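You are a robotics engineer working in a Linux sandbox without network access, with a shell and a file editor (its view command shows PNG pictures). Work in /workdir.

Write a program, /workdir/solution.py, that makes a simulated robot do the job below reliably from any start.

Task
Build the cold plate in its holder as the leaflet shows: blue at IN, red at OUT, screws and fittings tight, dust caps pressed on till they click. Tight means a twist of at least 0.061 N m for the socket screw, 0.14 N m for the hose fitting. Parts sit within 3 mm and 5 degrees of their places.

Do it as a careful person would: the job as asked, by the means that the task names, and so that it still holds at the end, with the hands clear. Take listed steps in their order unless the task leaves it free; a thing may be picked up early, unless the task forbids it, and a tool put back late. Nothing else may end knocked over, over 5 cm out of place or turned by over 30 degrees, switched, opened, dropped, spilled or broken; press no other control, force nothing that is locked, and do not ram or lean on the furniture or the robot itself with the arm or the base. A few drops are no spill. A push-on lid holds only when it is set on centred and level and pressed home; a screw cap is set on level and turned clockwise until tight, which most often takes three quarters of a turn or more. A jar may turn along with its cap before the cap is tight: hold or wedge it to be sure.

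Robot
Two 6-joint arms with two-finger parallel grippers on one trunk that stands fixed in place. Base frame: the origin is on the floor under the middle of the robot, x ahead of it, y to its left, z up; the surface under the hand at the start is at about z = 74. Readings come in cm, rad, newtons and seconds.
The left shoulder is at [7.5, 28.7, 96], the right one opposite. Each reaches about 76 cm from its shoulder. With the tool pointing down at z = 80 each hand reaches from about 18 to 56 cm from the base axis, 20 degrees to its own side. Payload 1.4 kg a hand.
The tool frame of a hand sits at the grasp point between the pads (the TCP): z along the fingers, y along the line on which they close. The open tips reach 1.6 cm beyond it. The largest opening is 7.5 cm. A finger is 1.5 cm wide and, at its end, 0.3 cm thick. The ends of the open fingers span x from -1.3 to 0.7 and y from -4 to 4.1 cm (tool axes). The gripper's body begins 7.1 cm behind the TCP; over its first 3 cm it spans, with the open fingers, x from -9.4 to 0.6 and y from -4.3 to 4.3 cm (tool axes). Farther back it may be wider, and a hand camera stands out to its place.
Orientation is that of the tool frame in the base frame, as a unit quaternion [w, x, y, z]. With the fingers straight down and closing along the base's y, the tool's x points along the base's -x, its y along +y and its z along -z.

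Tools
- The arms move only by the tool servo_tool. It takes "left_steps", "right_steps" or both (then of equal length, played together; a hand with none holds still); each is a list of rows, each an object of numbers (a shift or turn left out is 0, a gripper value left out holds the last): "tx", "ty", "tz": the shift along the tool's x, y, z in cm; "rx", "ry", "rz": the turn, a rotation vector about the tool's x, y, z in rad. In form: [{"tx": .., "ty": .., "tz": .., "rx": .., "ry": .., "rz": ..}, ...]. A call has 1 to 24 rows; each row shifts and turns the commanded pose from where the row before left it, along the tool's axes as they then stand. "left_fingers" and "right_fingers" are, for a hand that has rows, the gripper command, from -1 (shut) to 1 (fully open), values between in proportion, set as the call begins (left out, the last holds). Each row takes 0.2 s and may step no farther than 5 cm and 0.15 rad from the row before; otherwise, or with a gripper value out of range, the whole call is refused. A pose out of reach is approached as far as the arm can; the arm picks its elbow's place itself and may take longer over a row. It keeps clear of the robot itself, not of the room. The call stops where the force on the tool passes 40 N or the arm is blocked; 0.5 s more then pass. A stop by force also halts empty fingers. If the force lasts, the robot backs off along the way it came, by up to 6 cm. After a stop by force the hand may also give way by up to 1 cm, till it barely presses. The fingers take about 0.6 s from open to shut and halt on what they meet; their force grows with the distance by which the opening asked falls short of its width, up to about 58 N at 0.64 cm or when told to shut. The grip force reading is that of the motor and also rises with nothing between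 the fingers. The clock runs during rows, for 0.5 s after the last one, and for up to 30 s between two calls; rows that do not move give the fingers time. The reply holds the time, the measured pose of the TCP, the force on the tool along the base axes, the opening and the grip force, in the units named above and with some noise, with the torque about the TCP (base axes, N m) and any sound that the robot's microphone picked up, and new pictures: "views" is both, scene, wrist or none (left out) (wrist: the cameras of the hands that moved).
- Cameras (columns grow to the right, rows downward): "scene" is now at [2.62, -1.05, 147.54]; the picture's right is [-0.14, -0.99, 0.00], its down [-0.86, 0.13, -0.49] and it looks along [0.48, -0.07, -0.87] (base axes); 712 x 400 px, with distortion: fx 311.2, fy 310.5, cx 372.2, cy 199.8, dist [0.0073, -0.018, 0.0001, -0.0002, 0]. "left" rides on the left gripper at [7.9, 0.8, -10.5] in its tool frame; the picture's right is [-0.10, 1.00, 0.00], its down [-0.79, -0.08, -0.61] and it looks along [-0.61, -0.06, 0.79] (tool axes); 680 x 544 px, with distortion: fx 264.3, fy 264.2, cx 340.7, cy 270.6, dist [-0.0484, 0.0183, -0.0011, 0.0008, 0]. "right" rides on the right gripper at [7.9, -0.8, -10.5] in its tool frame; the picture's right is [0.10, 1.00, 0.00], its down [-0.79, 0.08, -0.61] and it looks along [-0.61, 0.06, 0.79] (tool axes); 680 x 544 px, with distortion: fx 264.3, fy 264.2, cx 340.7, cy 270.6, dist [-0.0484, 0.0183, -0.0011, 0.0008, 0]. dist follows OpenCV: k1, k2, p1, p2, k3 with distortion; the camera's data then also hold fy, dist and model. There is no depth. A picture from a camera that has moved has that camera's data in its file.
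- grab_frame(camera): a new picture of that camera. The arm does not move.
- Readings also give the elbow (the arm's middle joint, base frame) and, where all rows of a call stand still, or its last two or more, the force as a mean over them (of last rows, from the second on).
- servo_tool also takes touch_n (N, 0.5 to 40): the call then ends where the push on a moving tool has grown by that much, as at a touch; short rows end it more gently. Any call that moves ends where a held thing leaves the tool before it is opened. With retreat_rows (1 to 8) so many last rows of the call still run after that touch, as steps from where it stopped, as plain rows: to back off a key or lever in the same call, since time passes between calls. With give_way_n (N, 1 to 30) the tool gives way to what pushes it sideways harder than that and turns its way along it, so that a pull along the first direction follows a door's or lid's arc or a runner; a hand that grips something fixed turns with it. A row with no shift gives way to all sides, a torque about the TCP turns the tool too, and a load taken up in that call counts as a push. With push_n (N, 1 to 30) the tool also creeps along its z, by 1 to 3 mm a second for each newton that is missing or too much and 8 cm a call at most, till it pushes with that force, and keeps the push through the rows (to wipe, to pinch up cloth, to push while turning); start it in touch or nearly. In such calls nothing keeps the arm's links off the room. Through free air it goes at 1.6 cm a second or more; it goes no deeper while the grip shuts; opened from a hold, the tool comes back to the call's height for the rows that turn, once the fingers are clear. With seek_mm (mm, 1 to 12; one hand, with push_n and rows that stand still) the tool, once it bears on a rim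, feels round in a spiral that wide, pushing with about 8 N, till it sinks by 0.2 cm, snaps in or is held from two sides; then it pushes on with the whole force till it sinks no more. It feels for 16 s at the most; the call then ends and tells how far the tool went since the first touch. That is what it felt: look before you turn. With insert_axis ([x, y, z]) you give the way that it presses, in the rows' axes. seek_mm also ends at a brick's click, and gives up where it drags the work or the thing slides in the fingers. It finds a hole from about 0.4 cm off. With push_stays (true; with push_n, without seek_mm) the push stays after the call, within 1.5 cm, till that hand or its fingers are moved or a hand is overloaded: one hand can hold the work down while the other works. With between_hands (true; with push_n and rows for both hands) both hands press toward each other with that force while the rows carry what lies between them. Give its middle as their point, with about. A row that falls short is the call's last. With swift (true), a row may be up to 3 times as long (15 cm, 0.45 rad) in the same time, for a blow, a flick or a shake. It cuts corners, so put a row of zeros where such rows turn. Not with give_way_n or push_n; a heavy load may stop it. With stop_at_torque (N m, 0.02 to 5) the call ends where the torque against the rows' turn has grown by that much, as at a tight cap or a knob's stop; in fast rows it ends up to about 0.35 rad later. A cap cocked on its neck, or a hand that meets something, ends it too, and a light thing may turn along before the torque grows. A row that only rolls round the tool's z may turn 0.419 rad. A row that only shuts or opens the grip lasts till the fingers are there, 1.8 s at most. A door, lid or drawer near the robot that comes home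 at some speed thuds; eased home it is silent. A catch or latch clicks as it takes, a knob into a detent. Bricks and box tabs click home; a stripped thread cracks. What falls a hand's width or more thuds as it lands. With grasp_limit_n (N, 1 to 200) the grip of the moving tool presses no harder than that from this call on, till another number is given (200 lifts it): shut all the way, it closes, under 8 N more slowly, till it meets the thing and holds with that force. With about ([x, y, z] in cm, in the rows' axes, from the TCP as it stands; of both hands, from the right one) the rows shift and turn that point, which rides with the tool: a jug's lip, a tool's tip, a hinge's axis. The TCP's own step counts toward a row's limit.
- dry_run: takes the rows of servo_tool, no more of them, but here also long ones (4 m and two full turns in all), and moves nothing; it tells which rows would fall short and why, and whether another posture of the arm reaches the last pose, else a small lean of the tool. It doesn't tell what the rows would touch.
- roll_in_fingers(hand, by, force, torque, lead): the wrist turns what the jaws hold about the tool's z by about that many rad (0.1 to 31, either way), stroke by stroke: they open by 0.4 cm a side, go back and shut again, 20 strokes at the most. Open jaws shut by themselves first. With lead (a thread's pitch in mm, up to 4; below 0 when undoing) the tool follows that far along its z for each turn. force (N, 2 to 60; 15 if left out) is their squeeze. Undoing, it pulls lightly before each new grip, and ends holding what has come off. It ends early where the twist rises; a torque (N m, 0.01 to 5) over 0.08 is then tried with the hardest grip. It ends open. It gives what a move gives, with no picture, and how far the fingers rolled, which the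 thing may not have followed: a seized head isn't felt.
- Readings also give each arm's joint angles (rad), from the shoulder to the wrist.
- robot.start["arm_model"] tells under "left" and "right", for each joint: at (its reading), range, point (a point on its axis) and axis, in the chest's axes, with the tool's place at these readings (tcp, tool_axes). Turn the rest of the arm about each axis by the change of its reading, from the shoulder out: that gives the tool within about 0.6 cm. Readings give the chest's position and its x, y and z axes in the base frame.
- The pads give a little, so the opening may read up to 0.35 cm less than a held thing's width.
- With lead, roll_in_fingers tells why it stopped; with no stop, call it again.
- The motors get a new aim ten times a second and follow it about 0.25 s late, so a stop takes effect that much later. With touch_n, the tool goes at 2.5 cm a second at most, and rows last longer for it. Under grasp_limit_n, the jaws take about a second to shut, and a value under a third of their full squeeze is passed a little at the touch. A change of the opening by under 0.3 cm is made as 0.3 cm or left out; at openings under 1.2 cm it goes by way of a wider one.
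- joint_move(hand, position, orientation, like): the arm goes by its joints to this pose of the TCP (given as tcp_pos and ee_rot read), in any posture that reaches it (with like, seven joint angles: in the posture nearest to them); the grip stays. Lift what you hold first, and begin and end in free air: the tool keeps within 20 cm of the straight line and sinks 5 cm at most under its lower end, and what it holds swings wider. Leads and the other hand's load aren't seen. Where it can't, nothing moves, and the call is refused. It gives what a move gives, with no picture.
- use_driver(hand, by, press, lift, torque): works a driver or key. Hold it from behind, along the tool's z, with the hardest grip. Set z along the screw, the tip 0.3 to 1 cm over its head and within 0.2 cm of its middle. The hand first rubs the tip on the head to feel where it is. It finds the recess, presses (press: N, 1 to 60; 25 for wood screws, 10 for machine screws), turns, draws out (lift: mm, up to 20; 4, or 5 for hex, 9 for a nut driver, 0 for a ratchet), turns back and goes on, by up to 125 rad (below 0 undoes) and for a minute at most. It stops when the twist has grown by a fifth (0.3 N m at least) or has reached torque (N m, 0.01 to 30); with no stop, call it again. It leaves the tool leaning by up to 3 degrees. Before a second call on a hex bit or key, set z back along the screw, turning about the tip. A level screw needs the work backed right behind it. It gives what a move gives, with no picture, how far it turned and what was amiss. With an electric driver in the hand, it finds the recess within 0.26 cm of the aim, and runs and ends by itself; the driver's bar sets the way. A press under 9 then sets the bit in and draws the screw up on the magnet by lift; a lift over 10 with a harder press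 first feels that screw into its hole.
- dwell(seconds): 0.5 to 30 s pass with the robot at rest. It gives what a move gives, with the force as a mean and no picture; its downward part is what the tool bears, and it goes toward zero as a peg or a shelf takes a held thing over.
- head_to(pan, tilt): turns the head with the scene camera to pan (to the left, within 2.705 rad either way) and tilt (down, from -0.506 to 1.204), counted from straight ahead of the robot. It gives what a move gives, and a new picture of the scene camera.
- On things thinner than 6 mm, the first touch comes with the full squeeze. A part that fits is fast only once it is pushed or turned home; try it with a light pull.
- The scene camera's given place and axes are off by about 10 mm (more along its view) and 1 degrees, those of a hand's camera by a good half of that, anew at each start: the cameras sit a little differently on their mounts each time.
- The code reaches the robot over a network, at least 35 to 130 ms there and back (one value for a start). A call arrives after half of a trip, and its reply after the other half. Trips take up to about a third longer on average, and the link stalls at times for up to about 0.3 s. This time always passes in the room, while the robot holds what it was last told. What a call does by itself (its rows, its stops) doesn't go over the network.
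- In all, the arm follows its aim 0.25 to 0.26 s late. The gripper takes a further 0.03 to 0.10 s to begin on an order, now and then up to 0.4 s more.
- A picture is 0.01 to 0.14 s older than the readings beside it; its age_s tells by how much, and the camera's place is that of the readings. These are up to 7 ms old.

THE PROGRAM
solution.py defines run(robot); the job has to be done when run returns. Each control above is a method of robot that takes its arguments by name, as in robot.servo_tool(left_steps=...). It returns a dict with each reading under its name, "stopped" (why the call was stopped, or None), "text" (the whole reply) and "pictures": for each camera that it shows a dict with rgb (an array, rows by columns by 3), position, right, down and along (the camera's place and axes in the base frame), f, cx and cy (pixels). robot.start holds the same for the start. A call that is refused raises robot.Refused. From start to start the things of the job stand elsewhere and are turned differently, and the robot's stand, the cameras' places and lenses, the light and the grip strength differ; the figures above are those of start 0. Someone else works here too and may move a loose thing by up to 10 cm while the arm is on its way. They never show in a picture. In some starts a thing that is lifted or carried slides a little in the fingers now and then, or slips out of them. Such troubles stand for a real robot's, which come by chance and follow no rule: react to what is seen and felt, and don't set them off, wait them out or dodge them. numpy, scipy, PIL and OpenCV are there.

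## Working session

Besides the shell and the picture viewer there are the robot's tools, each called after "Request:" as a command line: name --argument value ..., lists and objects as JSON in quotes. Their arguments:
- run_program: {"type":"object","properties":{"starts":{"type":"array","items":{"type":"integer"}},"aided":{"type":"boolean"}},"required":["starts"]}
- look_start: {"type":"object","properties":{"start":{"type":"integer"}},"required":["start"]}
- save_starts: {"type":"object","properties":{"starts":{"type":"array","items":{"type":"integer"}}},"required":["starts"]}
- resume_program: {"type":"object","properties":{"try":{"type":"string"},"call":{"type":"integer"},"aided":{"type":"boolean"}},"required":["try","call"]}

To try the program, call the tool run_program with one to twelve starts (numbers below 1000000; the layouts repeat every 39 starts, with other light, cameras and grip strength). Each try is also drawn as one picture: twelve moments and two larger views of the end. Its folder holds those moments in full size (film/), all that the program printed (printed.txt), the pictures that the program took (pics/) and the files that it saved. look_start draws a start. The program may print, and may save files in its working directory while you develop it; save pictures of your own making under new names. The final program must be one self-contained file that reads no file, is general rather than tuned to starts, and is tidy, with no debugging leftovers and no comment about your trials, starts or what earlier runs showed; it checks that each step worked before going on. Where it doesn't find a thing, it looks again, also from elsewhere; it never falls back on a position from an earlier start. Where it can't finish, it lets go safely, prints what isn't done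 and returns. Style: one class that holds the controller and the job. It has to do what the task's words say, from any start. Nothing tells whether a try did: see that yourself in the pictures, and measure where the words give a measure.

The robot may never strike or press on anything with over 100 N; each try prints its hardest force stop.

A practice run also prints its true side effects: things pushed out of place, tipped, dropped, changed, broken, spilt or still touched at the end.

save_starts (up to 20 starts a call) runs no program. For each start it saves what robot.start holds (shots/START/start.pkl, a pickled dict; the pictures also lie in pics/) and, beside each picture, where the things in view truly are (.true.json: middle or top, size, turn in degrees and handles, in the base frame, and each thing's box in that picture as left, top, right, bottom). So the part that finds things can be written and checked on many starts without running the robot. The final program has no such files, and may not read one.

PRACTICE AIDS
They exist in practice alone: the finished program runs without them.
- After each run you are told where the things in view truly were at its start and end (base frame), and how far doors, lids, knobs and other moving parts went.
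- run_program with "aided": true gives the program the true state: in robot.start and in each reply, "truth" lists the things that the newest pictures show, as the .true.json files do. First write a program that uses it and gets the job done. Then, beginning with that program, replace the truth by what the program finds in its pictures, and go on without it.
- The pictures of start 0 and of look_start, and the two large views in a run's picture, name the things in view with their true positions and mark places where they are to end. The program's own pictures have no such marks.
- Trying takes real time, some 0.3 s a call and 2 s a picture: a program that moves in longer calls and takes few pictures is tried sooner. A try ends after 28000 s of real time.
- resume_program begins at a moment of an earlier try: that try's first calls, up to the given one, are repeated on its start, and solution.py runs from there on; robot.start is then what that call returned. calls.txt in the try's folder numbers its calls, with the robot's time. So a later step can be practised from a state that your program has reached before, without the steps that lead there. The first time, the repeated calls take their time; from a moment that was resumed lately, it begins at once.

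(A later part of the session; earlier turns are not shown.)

View /tmp/a.png

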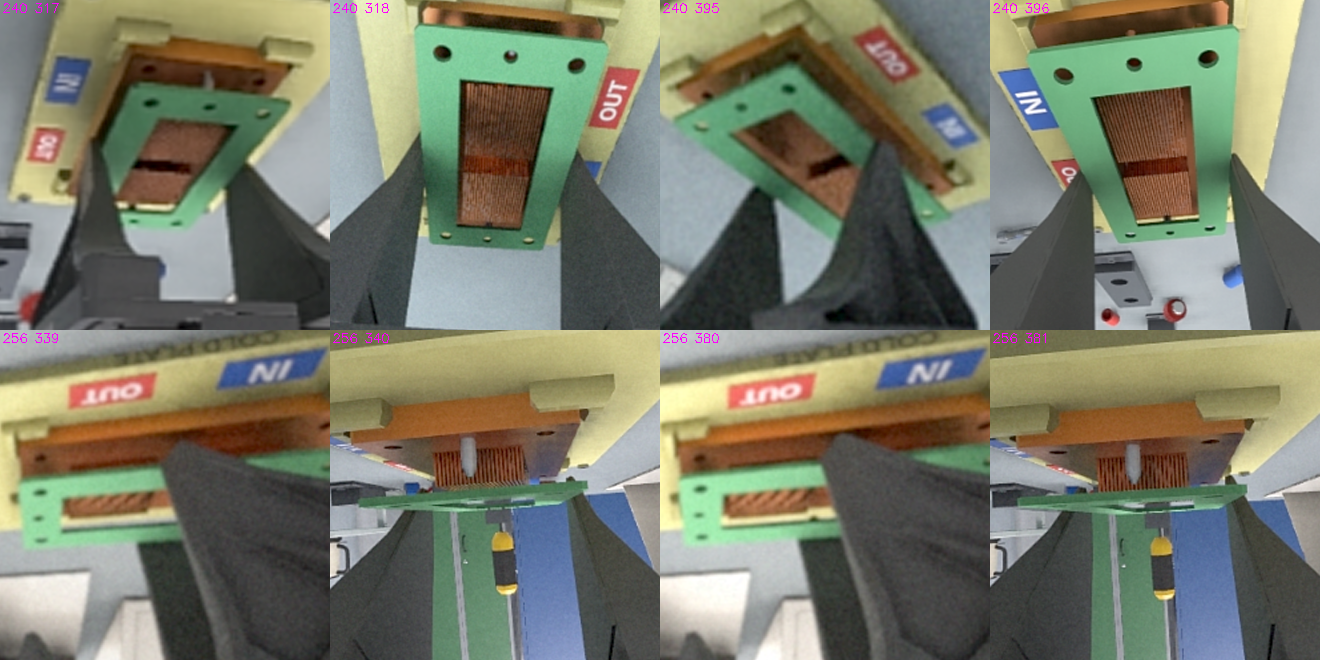

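```bash
cd /workdir; ls; wc -l src/*; cat src/00_head.py src/10_geometry.py src/20_vision.py
```

```text
dev
pics
runs
shots
solution.py
src
start0
    12 src/00_head.py
   214 src/10_geometry.py
   257 src/20_vision.py
   369 src/30_parts.py
   271 src/40_motion.py
   222 src/50_sight.py
   195 src/55_survey.py
   254 src/60_handling.py
   320 src/70_job.py
  2114 total
"""Builds the cold plate in its holder with two soft arms and their hand cameras."""

import contextlib
import functools
import itertools
import math
from types import SimpleNamespace

import cv2
import numpy as np
from scipy.spatial.transform import Rotation

# ----------------------------------------------------------------------------------------------
# Poses (4 x 4, cm) and the arms' kinematics
# ----------------------------------------------------------------------------------------------

HANDS = ("left", "right")
SIDE = {"left": 1.0, "right": -1.0}
OTHER = {"left": "right", "right": "left"}
EX, EY, EZ = np.eye(3)
DOWN = np.diag([-1.0, 1.0, -1.0])
UPPER_ARM, FOREARM, FOREARM_BEND = 26.4, math.hypot(24.5, 6.0), math.atan2(6.0, 24.5)
WRIST_TO_TCP = np.array([4.4, 0.0, 16.63])
JOINT_LOW = np.array([-1.6, -0.9, 0.50, -1.40, 0.18, -1.92])
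JOINT_HIGH = np.array([1.6, 1.9, 2.85, 1.40, 2.96, 1.92])
CAMERA = np.array([7.9, 0.0, -10.5])
PINCH = np.array([0.0, 0.0, 1.2])
TABLE, REACH = 74.0, 66.0


def unit(v):
    v = np.asarray(v, float)
    return v / np.maximum(np.linalg.norm(v, axis=-1, keepdims=True), 1e-12)


def norm(v):
    return np.linalg.norm(v, axis=-1)


def rot(vector):
    return cv2.Rodrigues(np.asarray(vector, float))[0]


def rotvec(matrix):
    return Rotation.from_matrix(matrix).as_rotvec()


def pose(position=(0.0, 0.0, 0.0), rotation=np.eye(3)):
    T = np.eye(4)
    T[:3, :3], T[:3, 3] = rotation, position
    return T


def inverse(T):
    return pose(-T[:3, :3].T @ T[:3, 3], T[:3, :3].T)


def apply(T, points):
    return np.asarray(points, float) @ T[:3, :3].T + T[:3, 3]


def shifted(T, shift):
    return pose(T[:3, 3] + shift, T[:3, :3])


def nudged(T, step):
    """T shifted by step[:3] and turned about its own origin by step[3:], both in outer axes."""
    return pose(T[:3, 3] + step[:3], rot(step[3:]) @ T[:3, :3])


def offset(A, B):
    """The step that nudges pose A into pose B."""
    return np.r_[B[:3, 3] - A[:3, 3], rotvec(B[:3, :3] @ A[:3, :3].T)]


def turned_about(T, point, vector):
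    R = rot(vector)
    return pose(point + R @ (T[:3, 3] - point), R @ T[:3, :3])


def flat(x, y, z, yaw):
    return pose((x, y, z), rot(EZ * yaw))


def yaw_of(v):
    return math.atan2(v[1], v[0])


def wrap(angle, period=2 * math.pi):
    return (angle + period / 2) % period - period / 2


def nearer_hand(point):
    return "left" if point[1] > 0 else "right"


def attitude(heading, lean):
    """Tool axes with the fingers leaning out of the vertical toward the heading, jaws level."""
    return rot(EZ * heading) @ DOWN @ rot(-EY * lean)


def lever(arm):
    """Carries a step of a pose over to a point that lies by arm from the pose's origin."""
    M = np.eye(6)
    M[:3, 3:] = ((0, arm[2], -arm[1]), (-arm[2], 0, arm[0]), (arm[1], -arm[0], 0))
    return M


def arm_chain(hand, q):
    """Points on the six joint axes, the axes, the tool pose and the links' turns at joint angles q."""
    s = SIDE[hand]
    links = ((6, 30 * s, 96), (2, 0, 0), (0, 0, UPPER_ARM), (24.5, 0, 6), (0, 0, -7.4), (0, 0, 0))
    turns = q - np.array([0, 0, 1, 1, 1, 0]) * math.pi / 2
    p, R, points, axes, frames = np.zeros(3), np.eye(3), [], [], []
    for link, axis, turn in zip(links, (-s * EZ, EY, EY, EY, s * EX, s * EZ), turns):
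        p = p + R @ link
        points.append(p)
        axes.append(R @ axis)
        frames.append(R)
        R = R @ rot(axis * turn)
    R = R @ DOWN
    return np.array(points), np.array(axes), pose(p + R @ WRIST_TO_TCP, R), frames


def forward(hand, q):
    return arm_chain(hand, q)[2]


def jacobian(hand, q):
    points, axes, T, _ = arm_chain(hand, q)
    return np.vstack([np.cross(axes, T[:3, 3] - points).T, axes.T])


def joints_for(hand, T):
    """Joint angles for one tool pose or many; out of reach, the elbow's angle falls below its range."""
    s, R = SIDE[hand], T[..., :3, :3]
    x, y, z = np.moveaxis(T[..., :3, 3] - R @ WRIST_TO_TCP - (6, 30 * s, 96), -1, 0)
    swing = np.arctan2(y, x)
    cos, sin = np.cos(swing)[..., None], np.sin(swing)[..., None]
    ahead, aside = cos * R[..., 0, :] + sin * R[..., 1, :], cos * R[..., 1, :] - sin * R[..., 0, :]
    pitch = np.arctan2(-ahead[..., 2], -R[..., 2, 2])
    r, z = np.hypot(x, y) - 2 + 7.4 * np.sin(pitch), z + 7.4 * np.cos(pitch)
    c = (r * r + z * z - UPPER_ARM ** 2 - FOREARM ** 2) / (2 * UPPER_ARM * FOREARM)
    bend = np.arccos(np.clip(c, -1, 1)) - np.maximum(c - 1, 0)
    shoulder = np.arctan2(r, z) - np.arctan2(FOREARM * np.sin(bend), UPPER_ARM + FOREARM * np.cos(bend))
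    elbow = bend + FOREARM_BEND
    return np.stack([-s * swing, shoulder, elbow, pitch + math.pi - shoulder - elbow,
                     np.arccos(np.clip(-s * aside[..., 2], -1, 1)), s * np.arctan2(-aside[..., 0], aside[..., 1])], -1)


def joint_room(q):
    """How far the joint nearest to an end of its working range is from that end (rad)."""
    return np.minimum(q - JOINT_LOW, JOINT_HIGH - q).min(-1)


# What sets the true tool apart from the one that is read: the joints' zeros, the place and tilt of
# each link, the wrist's flex, and last the camera's seat on its mount.
ERROR_SPREAD = np.r_[[0.01] * 3, [0.04] * 3, 2.5, 2.5, 0.5, 0.012, 0.012, 0.025, ([0.08] * 3 + [0.0014] * 3) * 5,
                     [0.005] * 3, [0.7] * 3, [0.008] * 3]
ERROR_MEAN = np.r_[np.zeros(42), -0.002, -0.006, 0, np.zeros(6)]


def true_tool(hand, q, errors):
    """The true tool pose at the joint readings q, and its steps per change of each error."""
    points, axes, T, frames = arm_chain(hand, q + errors[:6])
    levers = [lever(T[:3, 3] - p) for p in points]
    J = np.array([M[:, 3:] @ axis for M, axis in zip(levers, axes)]).T
    load = 0.06 * np.cross(points - apply(T, (-4.2, 0, -9)), axes)[:, 2]
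    links = [np.hstack([M[:, :3] @ R, M[:, 3:] @ R]) for M, R in zip(levers, frames)]
    slopes = np.hstack([J, *links, (J * load)[:, 3:], np.zeros((6, 6))])
    return nudged(T, slopes[:, 6:] @ errors[6:]), slopes


def camera_mount(hand, errors):
    """The pose of a hand's camera in its tool frame."""
    tilted = np.array([[0, -0.791, -0.612], [1, 0, 0], [0, -0.612, 0.791]])
    drawn = pose(CAMERA + EY * 0.8 * SIDE[hand], rot(EZ * 0.098 * SIDE[hand]) @ rot(rotvec(tilted)))
    return nudged(drawn, errors[-6:])


# The trunk, the neck and the shoulders, with the margin that the robot itself keeps round them.
ROBOT_BOXES = [(pose((0, 0, 70)), (17, 45, 22.3)), (pose((0, 0, 120)), (7, 9, 40)),
               (pose((6, 30, 100)), (9, 8, 11)), (pose((6, -30, 100)), (9, 8, 11))]
TIP_BALLS, FINGER_BALLS = 14, 26


def hand_balls(hand, opening):
    """Balls (x, y, z, radius) in the tool frame that outline the gripper; the fingers come first."""
    finger = ((0.57, 0.0, 1.55, 0), (0.57, 0.28, 1.55, 0), (-0.6, 0.0, 1.55, 0), (-0.6, 0.28, 1.55, 0),
              (0.32, 0.25, 0.5, 0.25), (-1.0, 0.17, 0.8, 0.17), (-1.55, 0.25, 0, 0.25), (0.2, 0.4, -0.6, 0.37),
              (0.1, 0.5, -1.7, 0.47), (-0.2, 0.85, -3.2, 0.77), (-0.5, 1.2, -4.7, 1.07), (-2.2, 0.3, -0.8, 0.3),
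              (-2.85, 0.4, -1.6, 0.35), (-3.65, 0.5, -2.5, 0.4), (-4.4, 0.6, -3.4, 0.45), (-5.5, 0.65, -4.2, 0.6),
              (-6.6, 0.7, -5.1, 0.8), (-8.2, 1.0, -6.6, 1.7))
    balls = [(x, s * (opening / 2 + y), z, r) for x, y, z, r in finger for s in (1, -1)]
    balls += [(x, y, -8.6, 1.7) for x in (-7.9, -4.4, -0.9) for y in (-3.2, 0, 3.2)]
    balls += [(-4.4, 0, z, 3.6) for z in (-12, -16.6)]
    balls += [(x, y + 0.8 * SIDE[hand], z, 0.6) for y in (-1.7, 0, 1.7)
              for x, z in ((9.3, -10.7), (9.3, -12.8), (6.8, -11.6), (3.5, -11.5))]
    return np.array(balls)


def arm_balls(hand, q):
    """Balls in the base frame that outline the wrist's motors, the forearm and the elbow."""
    points, axes, _, frames = arm_chain(hand, q)
    outward = SIDE[hand] * axes[4]
    centres = [points[4] + 3.5 * outward, points[4] + 7.5 * outward, points[3] + 4 * outward]
    centres += [points[3] - back * frames[3][:, 0] for back in (0, 4.5, 9, 13.5, 18.5)] + [points[2]]
    return np.c_[centres, [4.0] * 7 + [5.5] * 2]


def box_gaps(balls, frames, halves):
    """The gap between each box (its pose and half sizes) and each ball."""
    beyond = np.abs((balls[None, :, :3] - frames[:, None, :3, 3]) @ frames[:, :3, :3]) - halves[:, None]
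    return norm(np.maximum(beyond, 0)) + np.minimum(beyond.max(2), 0) - balls[:, 3]


def obstructed(eye, points, boxes):
    """Tells for each point if a box stands between it and the eye."""
    frames, halves = np.array([b[0] for b in boxes]), np.array([b[1] for b in boxes])[:, None] - 0.03
    start = (eye - frames[:, None, :3, 3]) @ frames[:, :3, :3]
    way = (points - eye) @ frames[:, :3, :3] + 1e-9
    a, b = (-halves - start) / way, (halves - start) / way
    enter, leave = np.minimum(a, b).max(2), np.maximum(a, b).min(2)
    return np.any((enter < leave) & (leave > 0) & (enter < 1 - 0.12 / norm(way)), 0)


# ----------------------------------------------------------------------------------------------
# Cameras, and fitting the edges of a known shape to pictures
# ----------------------------------------------------------------------------------------------

# Colour directions in which the inside of an edge differs from its outside; ANY takes any change.
ANY = (0.0, 0.0, 0.0)
DARK = (-0.58, -0.58, -0.58)
BRIGHT = (0.58, 0.58, 0.58)
YELLOW = (0.7, 0.7, -1.0)
RED = (1.0, -1.0, 0.0)
BLUE = (-1.0, 0.0, 1.0)
GREEN = (-1.0, 1.0, 0.0)
BORDER = 80
RESTING = (0.5, 0.5, 0.1, 0.015, 0.015, 0.2)


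def make_view(picture, T=None):
    """A picture made ready for measuring, taken from pose T or else from where its data say."""
    if T is None:
        T = pose(picture["position"], rot(rotvec(np.array([picture[k] for k in ("right", "down", "along")]).T)))
    image = np.asarray(picture["rgb"], np.float32) / 200
    smooth = cv2.GaussianBlur(image, (0, 0), 0.8)
    slopes = [np.pad(cv2.Sobel(smooth, -1, dx, 1 - dx, scale=0.35), ((BORDER,) * 2, (BORDER,) * 2, (0, 0)))
              for dx in (1, 0)]
    hidden = np.pad(np.zeros(np.subtract(image.shape[:2], 8), np.uint8), 4, constant_values=255)
    return SimpleNamespace(T=T, image=image, slopes=slopes, hidden=hidden, f=np.array([picture["f"], picture["fy"]]),
                           c=np.array([picture["cx"], picture["cy"]]), dist=np.array(picture["dist"], float))


def project(view, points):
    X = (np.asarray(points, float) - view.T[:3, 3]) @ view.T[:3, :3]
    depth = np.maximum(X[..., 2], 1e-3)
    x, y = X[..., 0] / depth, X[..., 1] / depth
    k1, k2, p1, p2, _ = view.dist
    r = np.minimum(x * x + y * y, 3.2)
    gain = 1 + r * (k1 + r * k2)
    u = x * gain + 2 * p1 * x * y + p2 * (r + 2 * x * x)
    v = y * gain + 2 * p2 * x * y + p1 * (r + 2 * y * y)
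    return np.clip(np.stack([u, v], -1) * view.f + view.c, -9999, 9999)


def rays(view, pixels):
    K = np.array([[view.f[0], 0, view.c[0]], [0, view.f[1], view.c[1]], [0, 0, 1]])
    xy = cv2.undistortPoints(np.asarray(pixels, float).reshape(-1, 1, 2), K, view.dist)[:, 0]
    return unit(np.c_[xy, np.ones(len(xy))] @ view.T[:3, :3].T)


def sample(image, pixels, outside=0):
    pixels = np.asarray(pixels, np.float32)
    if not pixels.size:
        return np.zeros(pixels.shape[:-1] + image.shape[2:])
    grid = pixels if pixels.ndim == 3 else pixels[None]
    values = cv2.remap(image, grid[..., 0], grid[..., 1], cv2.INTER_LINEAR, borderValue=(outside,) * 3)
    return values if pixels.ndim == 3 else values[0]


def colour_cue(image, hues):
    """How much each pixel shows a hue of that range (degrees); with no range, how sharply the grey changes there."""
    hue, saturation, value = cv2.split(cv2.cvtColor(cv2.GaussianBlur(image, (0, 0), 0.8), cv2.COLOR_RGB2HSV))
    vivid = np.clip((saturation * value / (value + 0.1) - 0.08) / 0.2, 0, 1)
    if hues:
        return vivid * ((hue - hues[0]) % 360 < hues[1] - hues[0])
    relief = cv2.morphologyEx(value, cv2.MORPH_GRADIENT, np.ones((5, 5)))
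    return np.clip((relief - 0.08) / 0.25, 0, 1) * (1 - cv2.dilate(vivid, np.ones((7, 7))))


def edge(points, tangents, outward, tint):
    """Edge samples, one a row: place, direction, a vector toward the outside, colour direction."""
    return np.hstack(np.broadcast_arrays(points, tangents, outward, np.asarray(tint, float)))


def line_edge(a, b, outward, tint, spacing=0.2, trim=0.12):
    a, b = np.asarray(a, float), np.asarray(b, float)
    length = norm(b - a)
    count = max(1, round((length - 2 * trim) / spacing))
    along = trim + (np.arange(count) + 0.5) / count * (length - 2 * trim)
    return edge(a + along[:, None] * unit(b - a), unit(b - a), outward, tint)


def ring_edge(centre, radius, tint, count=16):
    angles = (np.arange(count) + 0.5) * 2 * math.pi / count
    out = np.c_[np.cos(angles), np.sin(angles), np.zeros(count)]
    return edge(np.asarray(centre, float) + radius * out, np.cross(EZ, out), out, tint)


def corners(half):
    return [np.array([a * half[0], b * half[1], 0]) for a in (1, -1) for b in (1, -1)]


def sides(half):
    """The four sides of a rectangle: outward direction and both ends."""
    for n, t, a, b in ((EX, EY, *half), (-EX, EY, *half), (EY, EX, *half[::-1]), (-EY, EX, *half[::-1])):
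        yield n, n * a - t * b, n * a + t * b


def patch_edge(centre, half, tint, spacing=0.2):
    return np.vstack([line_edge(a + centre, b + centre, n, tint, spacing) for n, a, b in sides(half)])


def edges_in_picture(view, T, edges):
    """Each edge sample's place, pixel, directions along and outward, and outward pixels per cm of shift."""
    R = T[:3, :3]
    points = apply(T, edges[:, :3])
    across = unit(np.cross(points - view.T[:3, 3], edges[:, 3:6] @ R.T))
    across *= np.sign(np.sum(across * (edges[:, 6:9] @ R.T), 1))[:, None]
    pixels = project(view, points)
    along = unit(project(view, points + 0.01 * edges[:, 3:6] @ R.T) - pixels)
    normal = along[:, ::-1] * (1, -1)
    gain = np.sum(normal * (project(view, points + 0.01 * across) - pixels), 1, keepdims=True) / 0.01
    return points, pixels, along, normal * np.sign(gain), across * np.abs(gain)


def measure_edges(view, T, edges, reach):
    """Looks across each projected edge sample for the picture's edge.

    Gives the samples' pixel shifts per step of the pose, the shifts found, and the edges' contrast.
    """
    points, pixels, along, normal, slope = edges_in_picture(view, T, edges)
    seen = sample(view.hidden, pixels, 255) == 0
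    if not seen.any():
        return np.zeros((0, 6)), np.zeros(0), np.zeros(0), seen
    rows = np.hstack([slope, np.cross(points - T[:3, 3], slope)])[seen]
    steps = np.arange(-2 * reach - 3, 2 * reach + 4) / 2
    strip = pixels[seen, None] + normal[seen, None] * steps[:, None]
    profile = sum(sample(view.image, strip + k * along[seen, None]) for k in (-1, 0, 1)) / 3
    change = profile[:, :-4] - profile[:, 4:]
    tint = edges[seen, None, 9:]
    contrast = np.where(np.any(tint, 2), np.sum(change * tint, 2), norm(change))
    before, here, after = contrast[:, :-2], contrast[:, 1:-1], contrast[:, 2:]
    steps = steps[3:-3]
    peaks = np.where((here >= before) & (here > after), np.maximum(here, 0), 0)
    best = (np.arange(len(rows)), np.argmax(peaks * np.exp(-(steps / reach) ** 2), 1))
    curve = np.minimum(before[best] - 2 * here[best] + after[best], -1e-6)
    shift = steps[best[1]] + np.clip(0.25 * (before[best] - after[best]) / curve, -0.25, 0.25)
    return rows, shift, peaks[best], seen


def fit_pose(views, T, outline, spread, reaches=(6, 3, 2), basis=np.eye(6)):
    """Refines pose T of a shape against the views.

    outline(eye) gives the shape's edges as seen from a point in its own frame. The pose may change
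    along the columns of basis, by about spread each.
    """
    start, belief = T, np.diag(1 / np.square(spread))
    reduce = np.linalg.pinv(basis)
    for reach in reaches:
        found = [measure_edges(v, T, outline(apply(inverse(T), v.T[:3, 3])), reach) for v in views]
        rows, shift, contrast = (np.concatenate([f[k] for f in found]) for k in range(3))
        rows, trust = rows @ basis, np.clip(contrast / 0.1 - 0.15, 0, 1)
        moved, step = reduce @ offset(start, T), np.zeros(basis.shape[1])
        for scale in np.geomspace(reach, max(0.5, reach / 6), 5):
            weight = trust / (1 + ((shift - rows @ step) / scale) ** 2) ** 2 / max(3 * scale, 2) ** 2
            info = rows.T @ (rows * weight[:, None])
            step = np.linalg.solve(info + belief, rows.T @ (weight * shift) - belief @ moved)
        T = nudged(T, basis @ step)
    match = trust * np.exp(-0.5 * ((shift - rows @ step) / 0.8) ** 2)
    return SimpleNamespace(T=T, info=info, count=len(match), score=float(match.sum() / max(len(match), 25)))


def sweep(view, guesses, outline, radius):
    """Slides the outline of each guessed pose over the picture, by up to radius cm.

    Gives pairs of a guess and the pose it slid to, the best match first.
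    """
    eye, matches = view.T[:3, 3], []
    for T in guesses:
        depth = (T[:3, 3] - eye) @ view.T[:3, 2]
        edges = outline(apply(inverse(T), eye))
        edges = edges[::len(edges) // 120 + 1]
        _, pixels, _, normal, _ = edges_in_picture(view, T, edges)
        seen = sample(view.hidden, pixels, 255) == 0
        if depth < 3 or seen.sum() < 6:
            continue
        reach = min(int(radius * view.f[0] / depth) + 1, BORDER)
        total = np.zeros((2 * reach + 1, 2 * reach + 1), np.float32)
        for (u, v), n, tint in zip(np.rint(pixels[seen]).astype(int) + BORDER, normal[seen].tolist(), edges[seen, 9:]):
            window = np.s_[v - reach:v + reach + 1, u - reach:u + reach + 1]
            change = view.slopes[0][window] * -n[0] - view.slopes[1][window] * n[1]
            contrast = np.maximum(change @ tint.astype(np.float32), 0) if tint.any() else norm(change)
            total += contrast / (contrast + 0.15)
        _, best, _, (u, v) = cv2.minMaxLoc(total)
        shift = view.T[:3, :2] @ ((u - reach, v - reach) / view.f) * depth
        matches.append((best / (seen.sum() + 8), T, shifted(T, shift)))
    return [match[1:] for match in sorted(matches, key=lambda match: -match[0])]


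def scan(views, T, outline, shifts):
    """How well a shape's edges show in the views, from 0 to 1, for each shift of the pose T."""
    total, count = 0, 20
    for view in views:
        edges = outline(apply(inverse(T), view.T[:3, 3]))
        edges = edges[::len(edges) // 120 + 1]
        points, _, _, normal, _ = edges_in_picture(view, T, edges)
        pixels = project(view, points + shifts[:, None])
        change = -sum(sample(slope, pixels + BORDER) * n[:, None] for slope, n in zip(view.slopes, normal.T))
        contrast = np.where(edges[:, 9:].any(1), np.maximum(np.sum(change * edges[:, 9:], 2), 0), norm(change))
        seen = sample(view.hidden, pixels, 255) == 0
        total, count = total + np.sum(seen * contrast / (contrast + 0.15), 1), count + seen.sum(1)
    return total / count


def on_level(eye, point, height):
    """Where the line from the eye through the point is at that height."""
    return eye + (point - eye) * ((height - eye[2]) / (point[..., 2:] - eye[2]))


def credit(fit):
    """How much speaks for a fit: its edges, and the sign that tells which way round the part is."""
    return fit.score + 0.2 * fit.sign


def best_fit(views, guesses, shape, radius, spread, basis=np.eye(6), outline_at=None):
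    """The best fit of a shape to the views, from guesses that may be so many cm off along the level.

    outline_at(T) gives the shape's outline less what is hidden at that pose.
    """
    fits = [SimpleNamespace(T=guesses[0], score=0.0, count=0, sign=0.0)]
    for view in views:
        for guess, T in sweep(view, guesses, shape.outline, radius)[:6]:
            centre, level = (apply(S, EZ * shape.height / 2) for S in (T, guess))
            if unit(centre - view.T[:3, 3])[2] < -0.5:
                T = shifted(T, on_level(view.T[:3, 3], centre, level[2]) - centre)
            outline = outline_at(T) if outline_at else shape.outline
            fit = fit_pose(views, T, outline, spread, (6, 3, 2, 2), basis)
            if len(views) > 1:
                singles = [fit_pose([v], fit.T, outline, (0.07,) * 3, (3, 2), np.eye(6)[:, :3]) for v in views]
                fit.score = sum(one.score * one.count for one in singles) / max(sum(one.count for one in singles), 1)
            unhidden = sum(len(shape.outline(apply(inverse(T), v.T[:3, 3]))) for v in views)
            fit.score *= min(2.5 * fit.count / max(unhidden, 25), 1)
            fit.score *= np.mean([shape.likeness(v, fit.T) for v in views]) if shape.likeness else 1.0
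            fit.sign = np.mean([shape.telltale(v, fit.T) for v in views]) if shape.telltale else 0.0
            fits.append(fit)
    return max(fits, key=credit)


def turned_outline(profile, eye, spacing=0.1):
    """Visible edges of a body of revolution about z; a profile row is z0, r0, z1, r1, colour direction."""
    bearing, distance = yaw_of(eye), max(math.hypot(eye[0], eye[1]), 1e-6)
    edges = []
    for k, (z0, r0, z1, r1, tint) in enumerate(profile):
        grazing = (r0 + (r1 - r0) * (eye[2] - z0) / (z1 - z0)) / distance
        for sign in (1, -1) if abs(grazing) < 0.95 else ():
            out = rot(EZ * (bearing + sign * math.acos(grazing)))[:, 0]
            edges.append(line_edge(r0 * out + z0 * EZ, r1 * out + z1 * EZ, out, tint, spacing, 0.04))
        for z, r, end in ((z0, r0, -1), (z1, r1, 1)):
            if 0 <= k + end < len(profile) and profile[k + end][2 - end] > r - 0.1:
                continue
            rim = ring_edge(z * EZ, r, tint, 24)
            wall_shows = rim[:, 6:8] @ eye[:2] / distance > grazing
            edges.append(rim[wall_shows != (end * (eye[2] - z) > 0)])
    edges = np.vstack(edges)
    path = edges[:, None, :3] + unit(eye - edges[:, None, :3]) * np.arange(0.1, 3, 0.1)[:, None]
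    heights = np.ravel([(row[0] + 0.01, row[2] - 0.01) for row in profile])
    radii = np.interp(path[..., 2], heights, np.ravel([(row[1], row[3]) for row in profile]), 0, 0)
    return edges[np.all(norm(path[..., :2]) > radii - 0.02, 1)]
```

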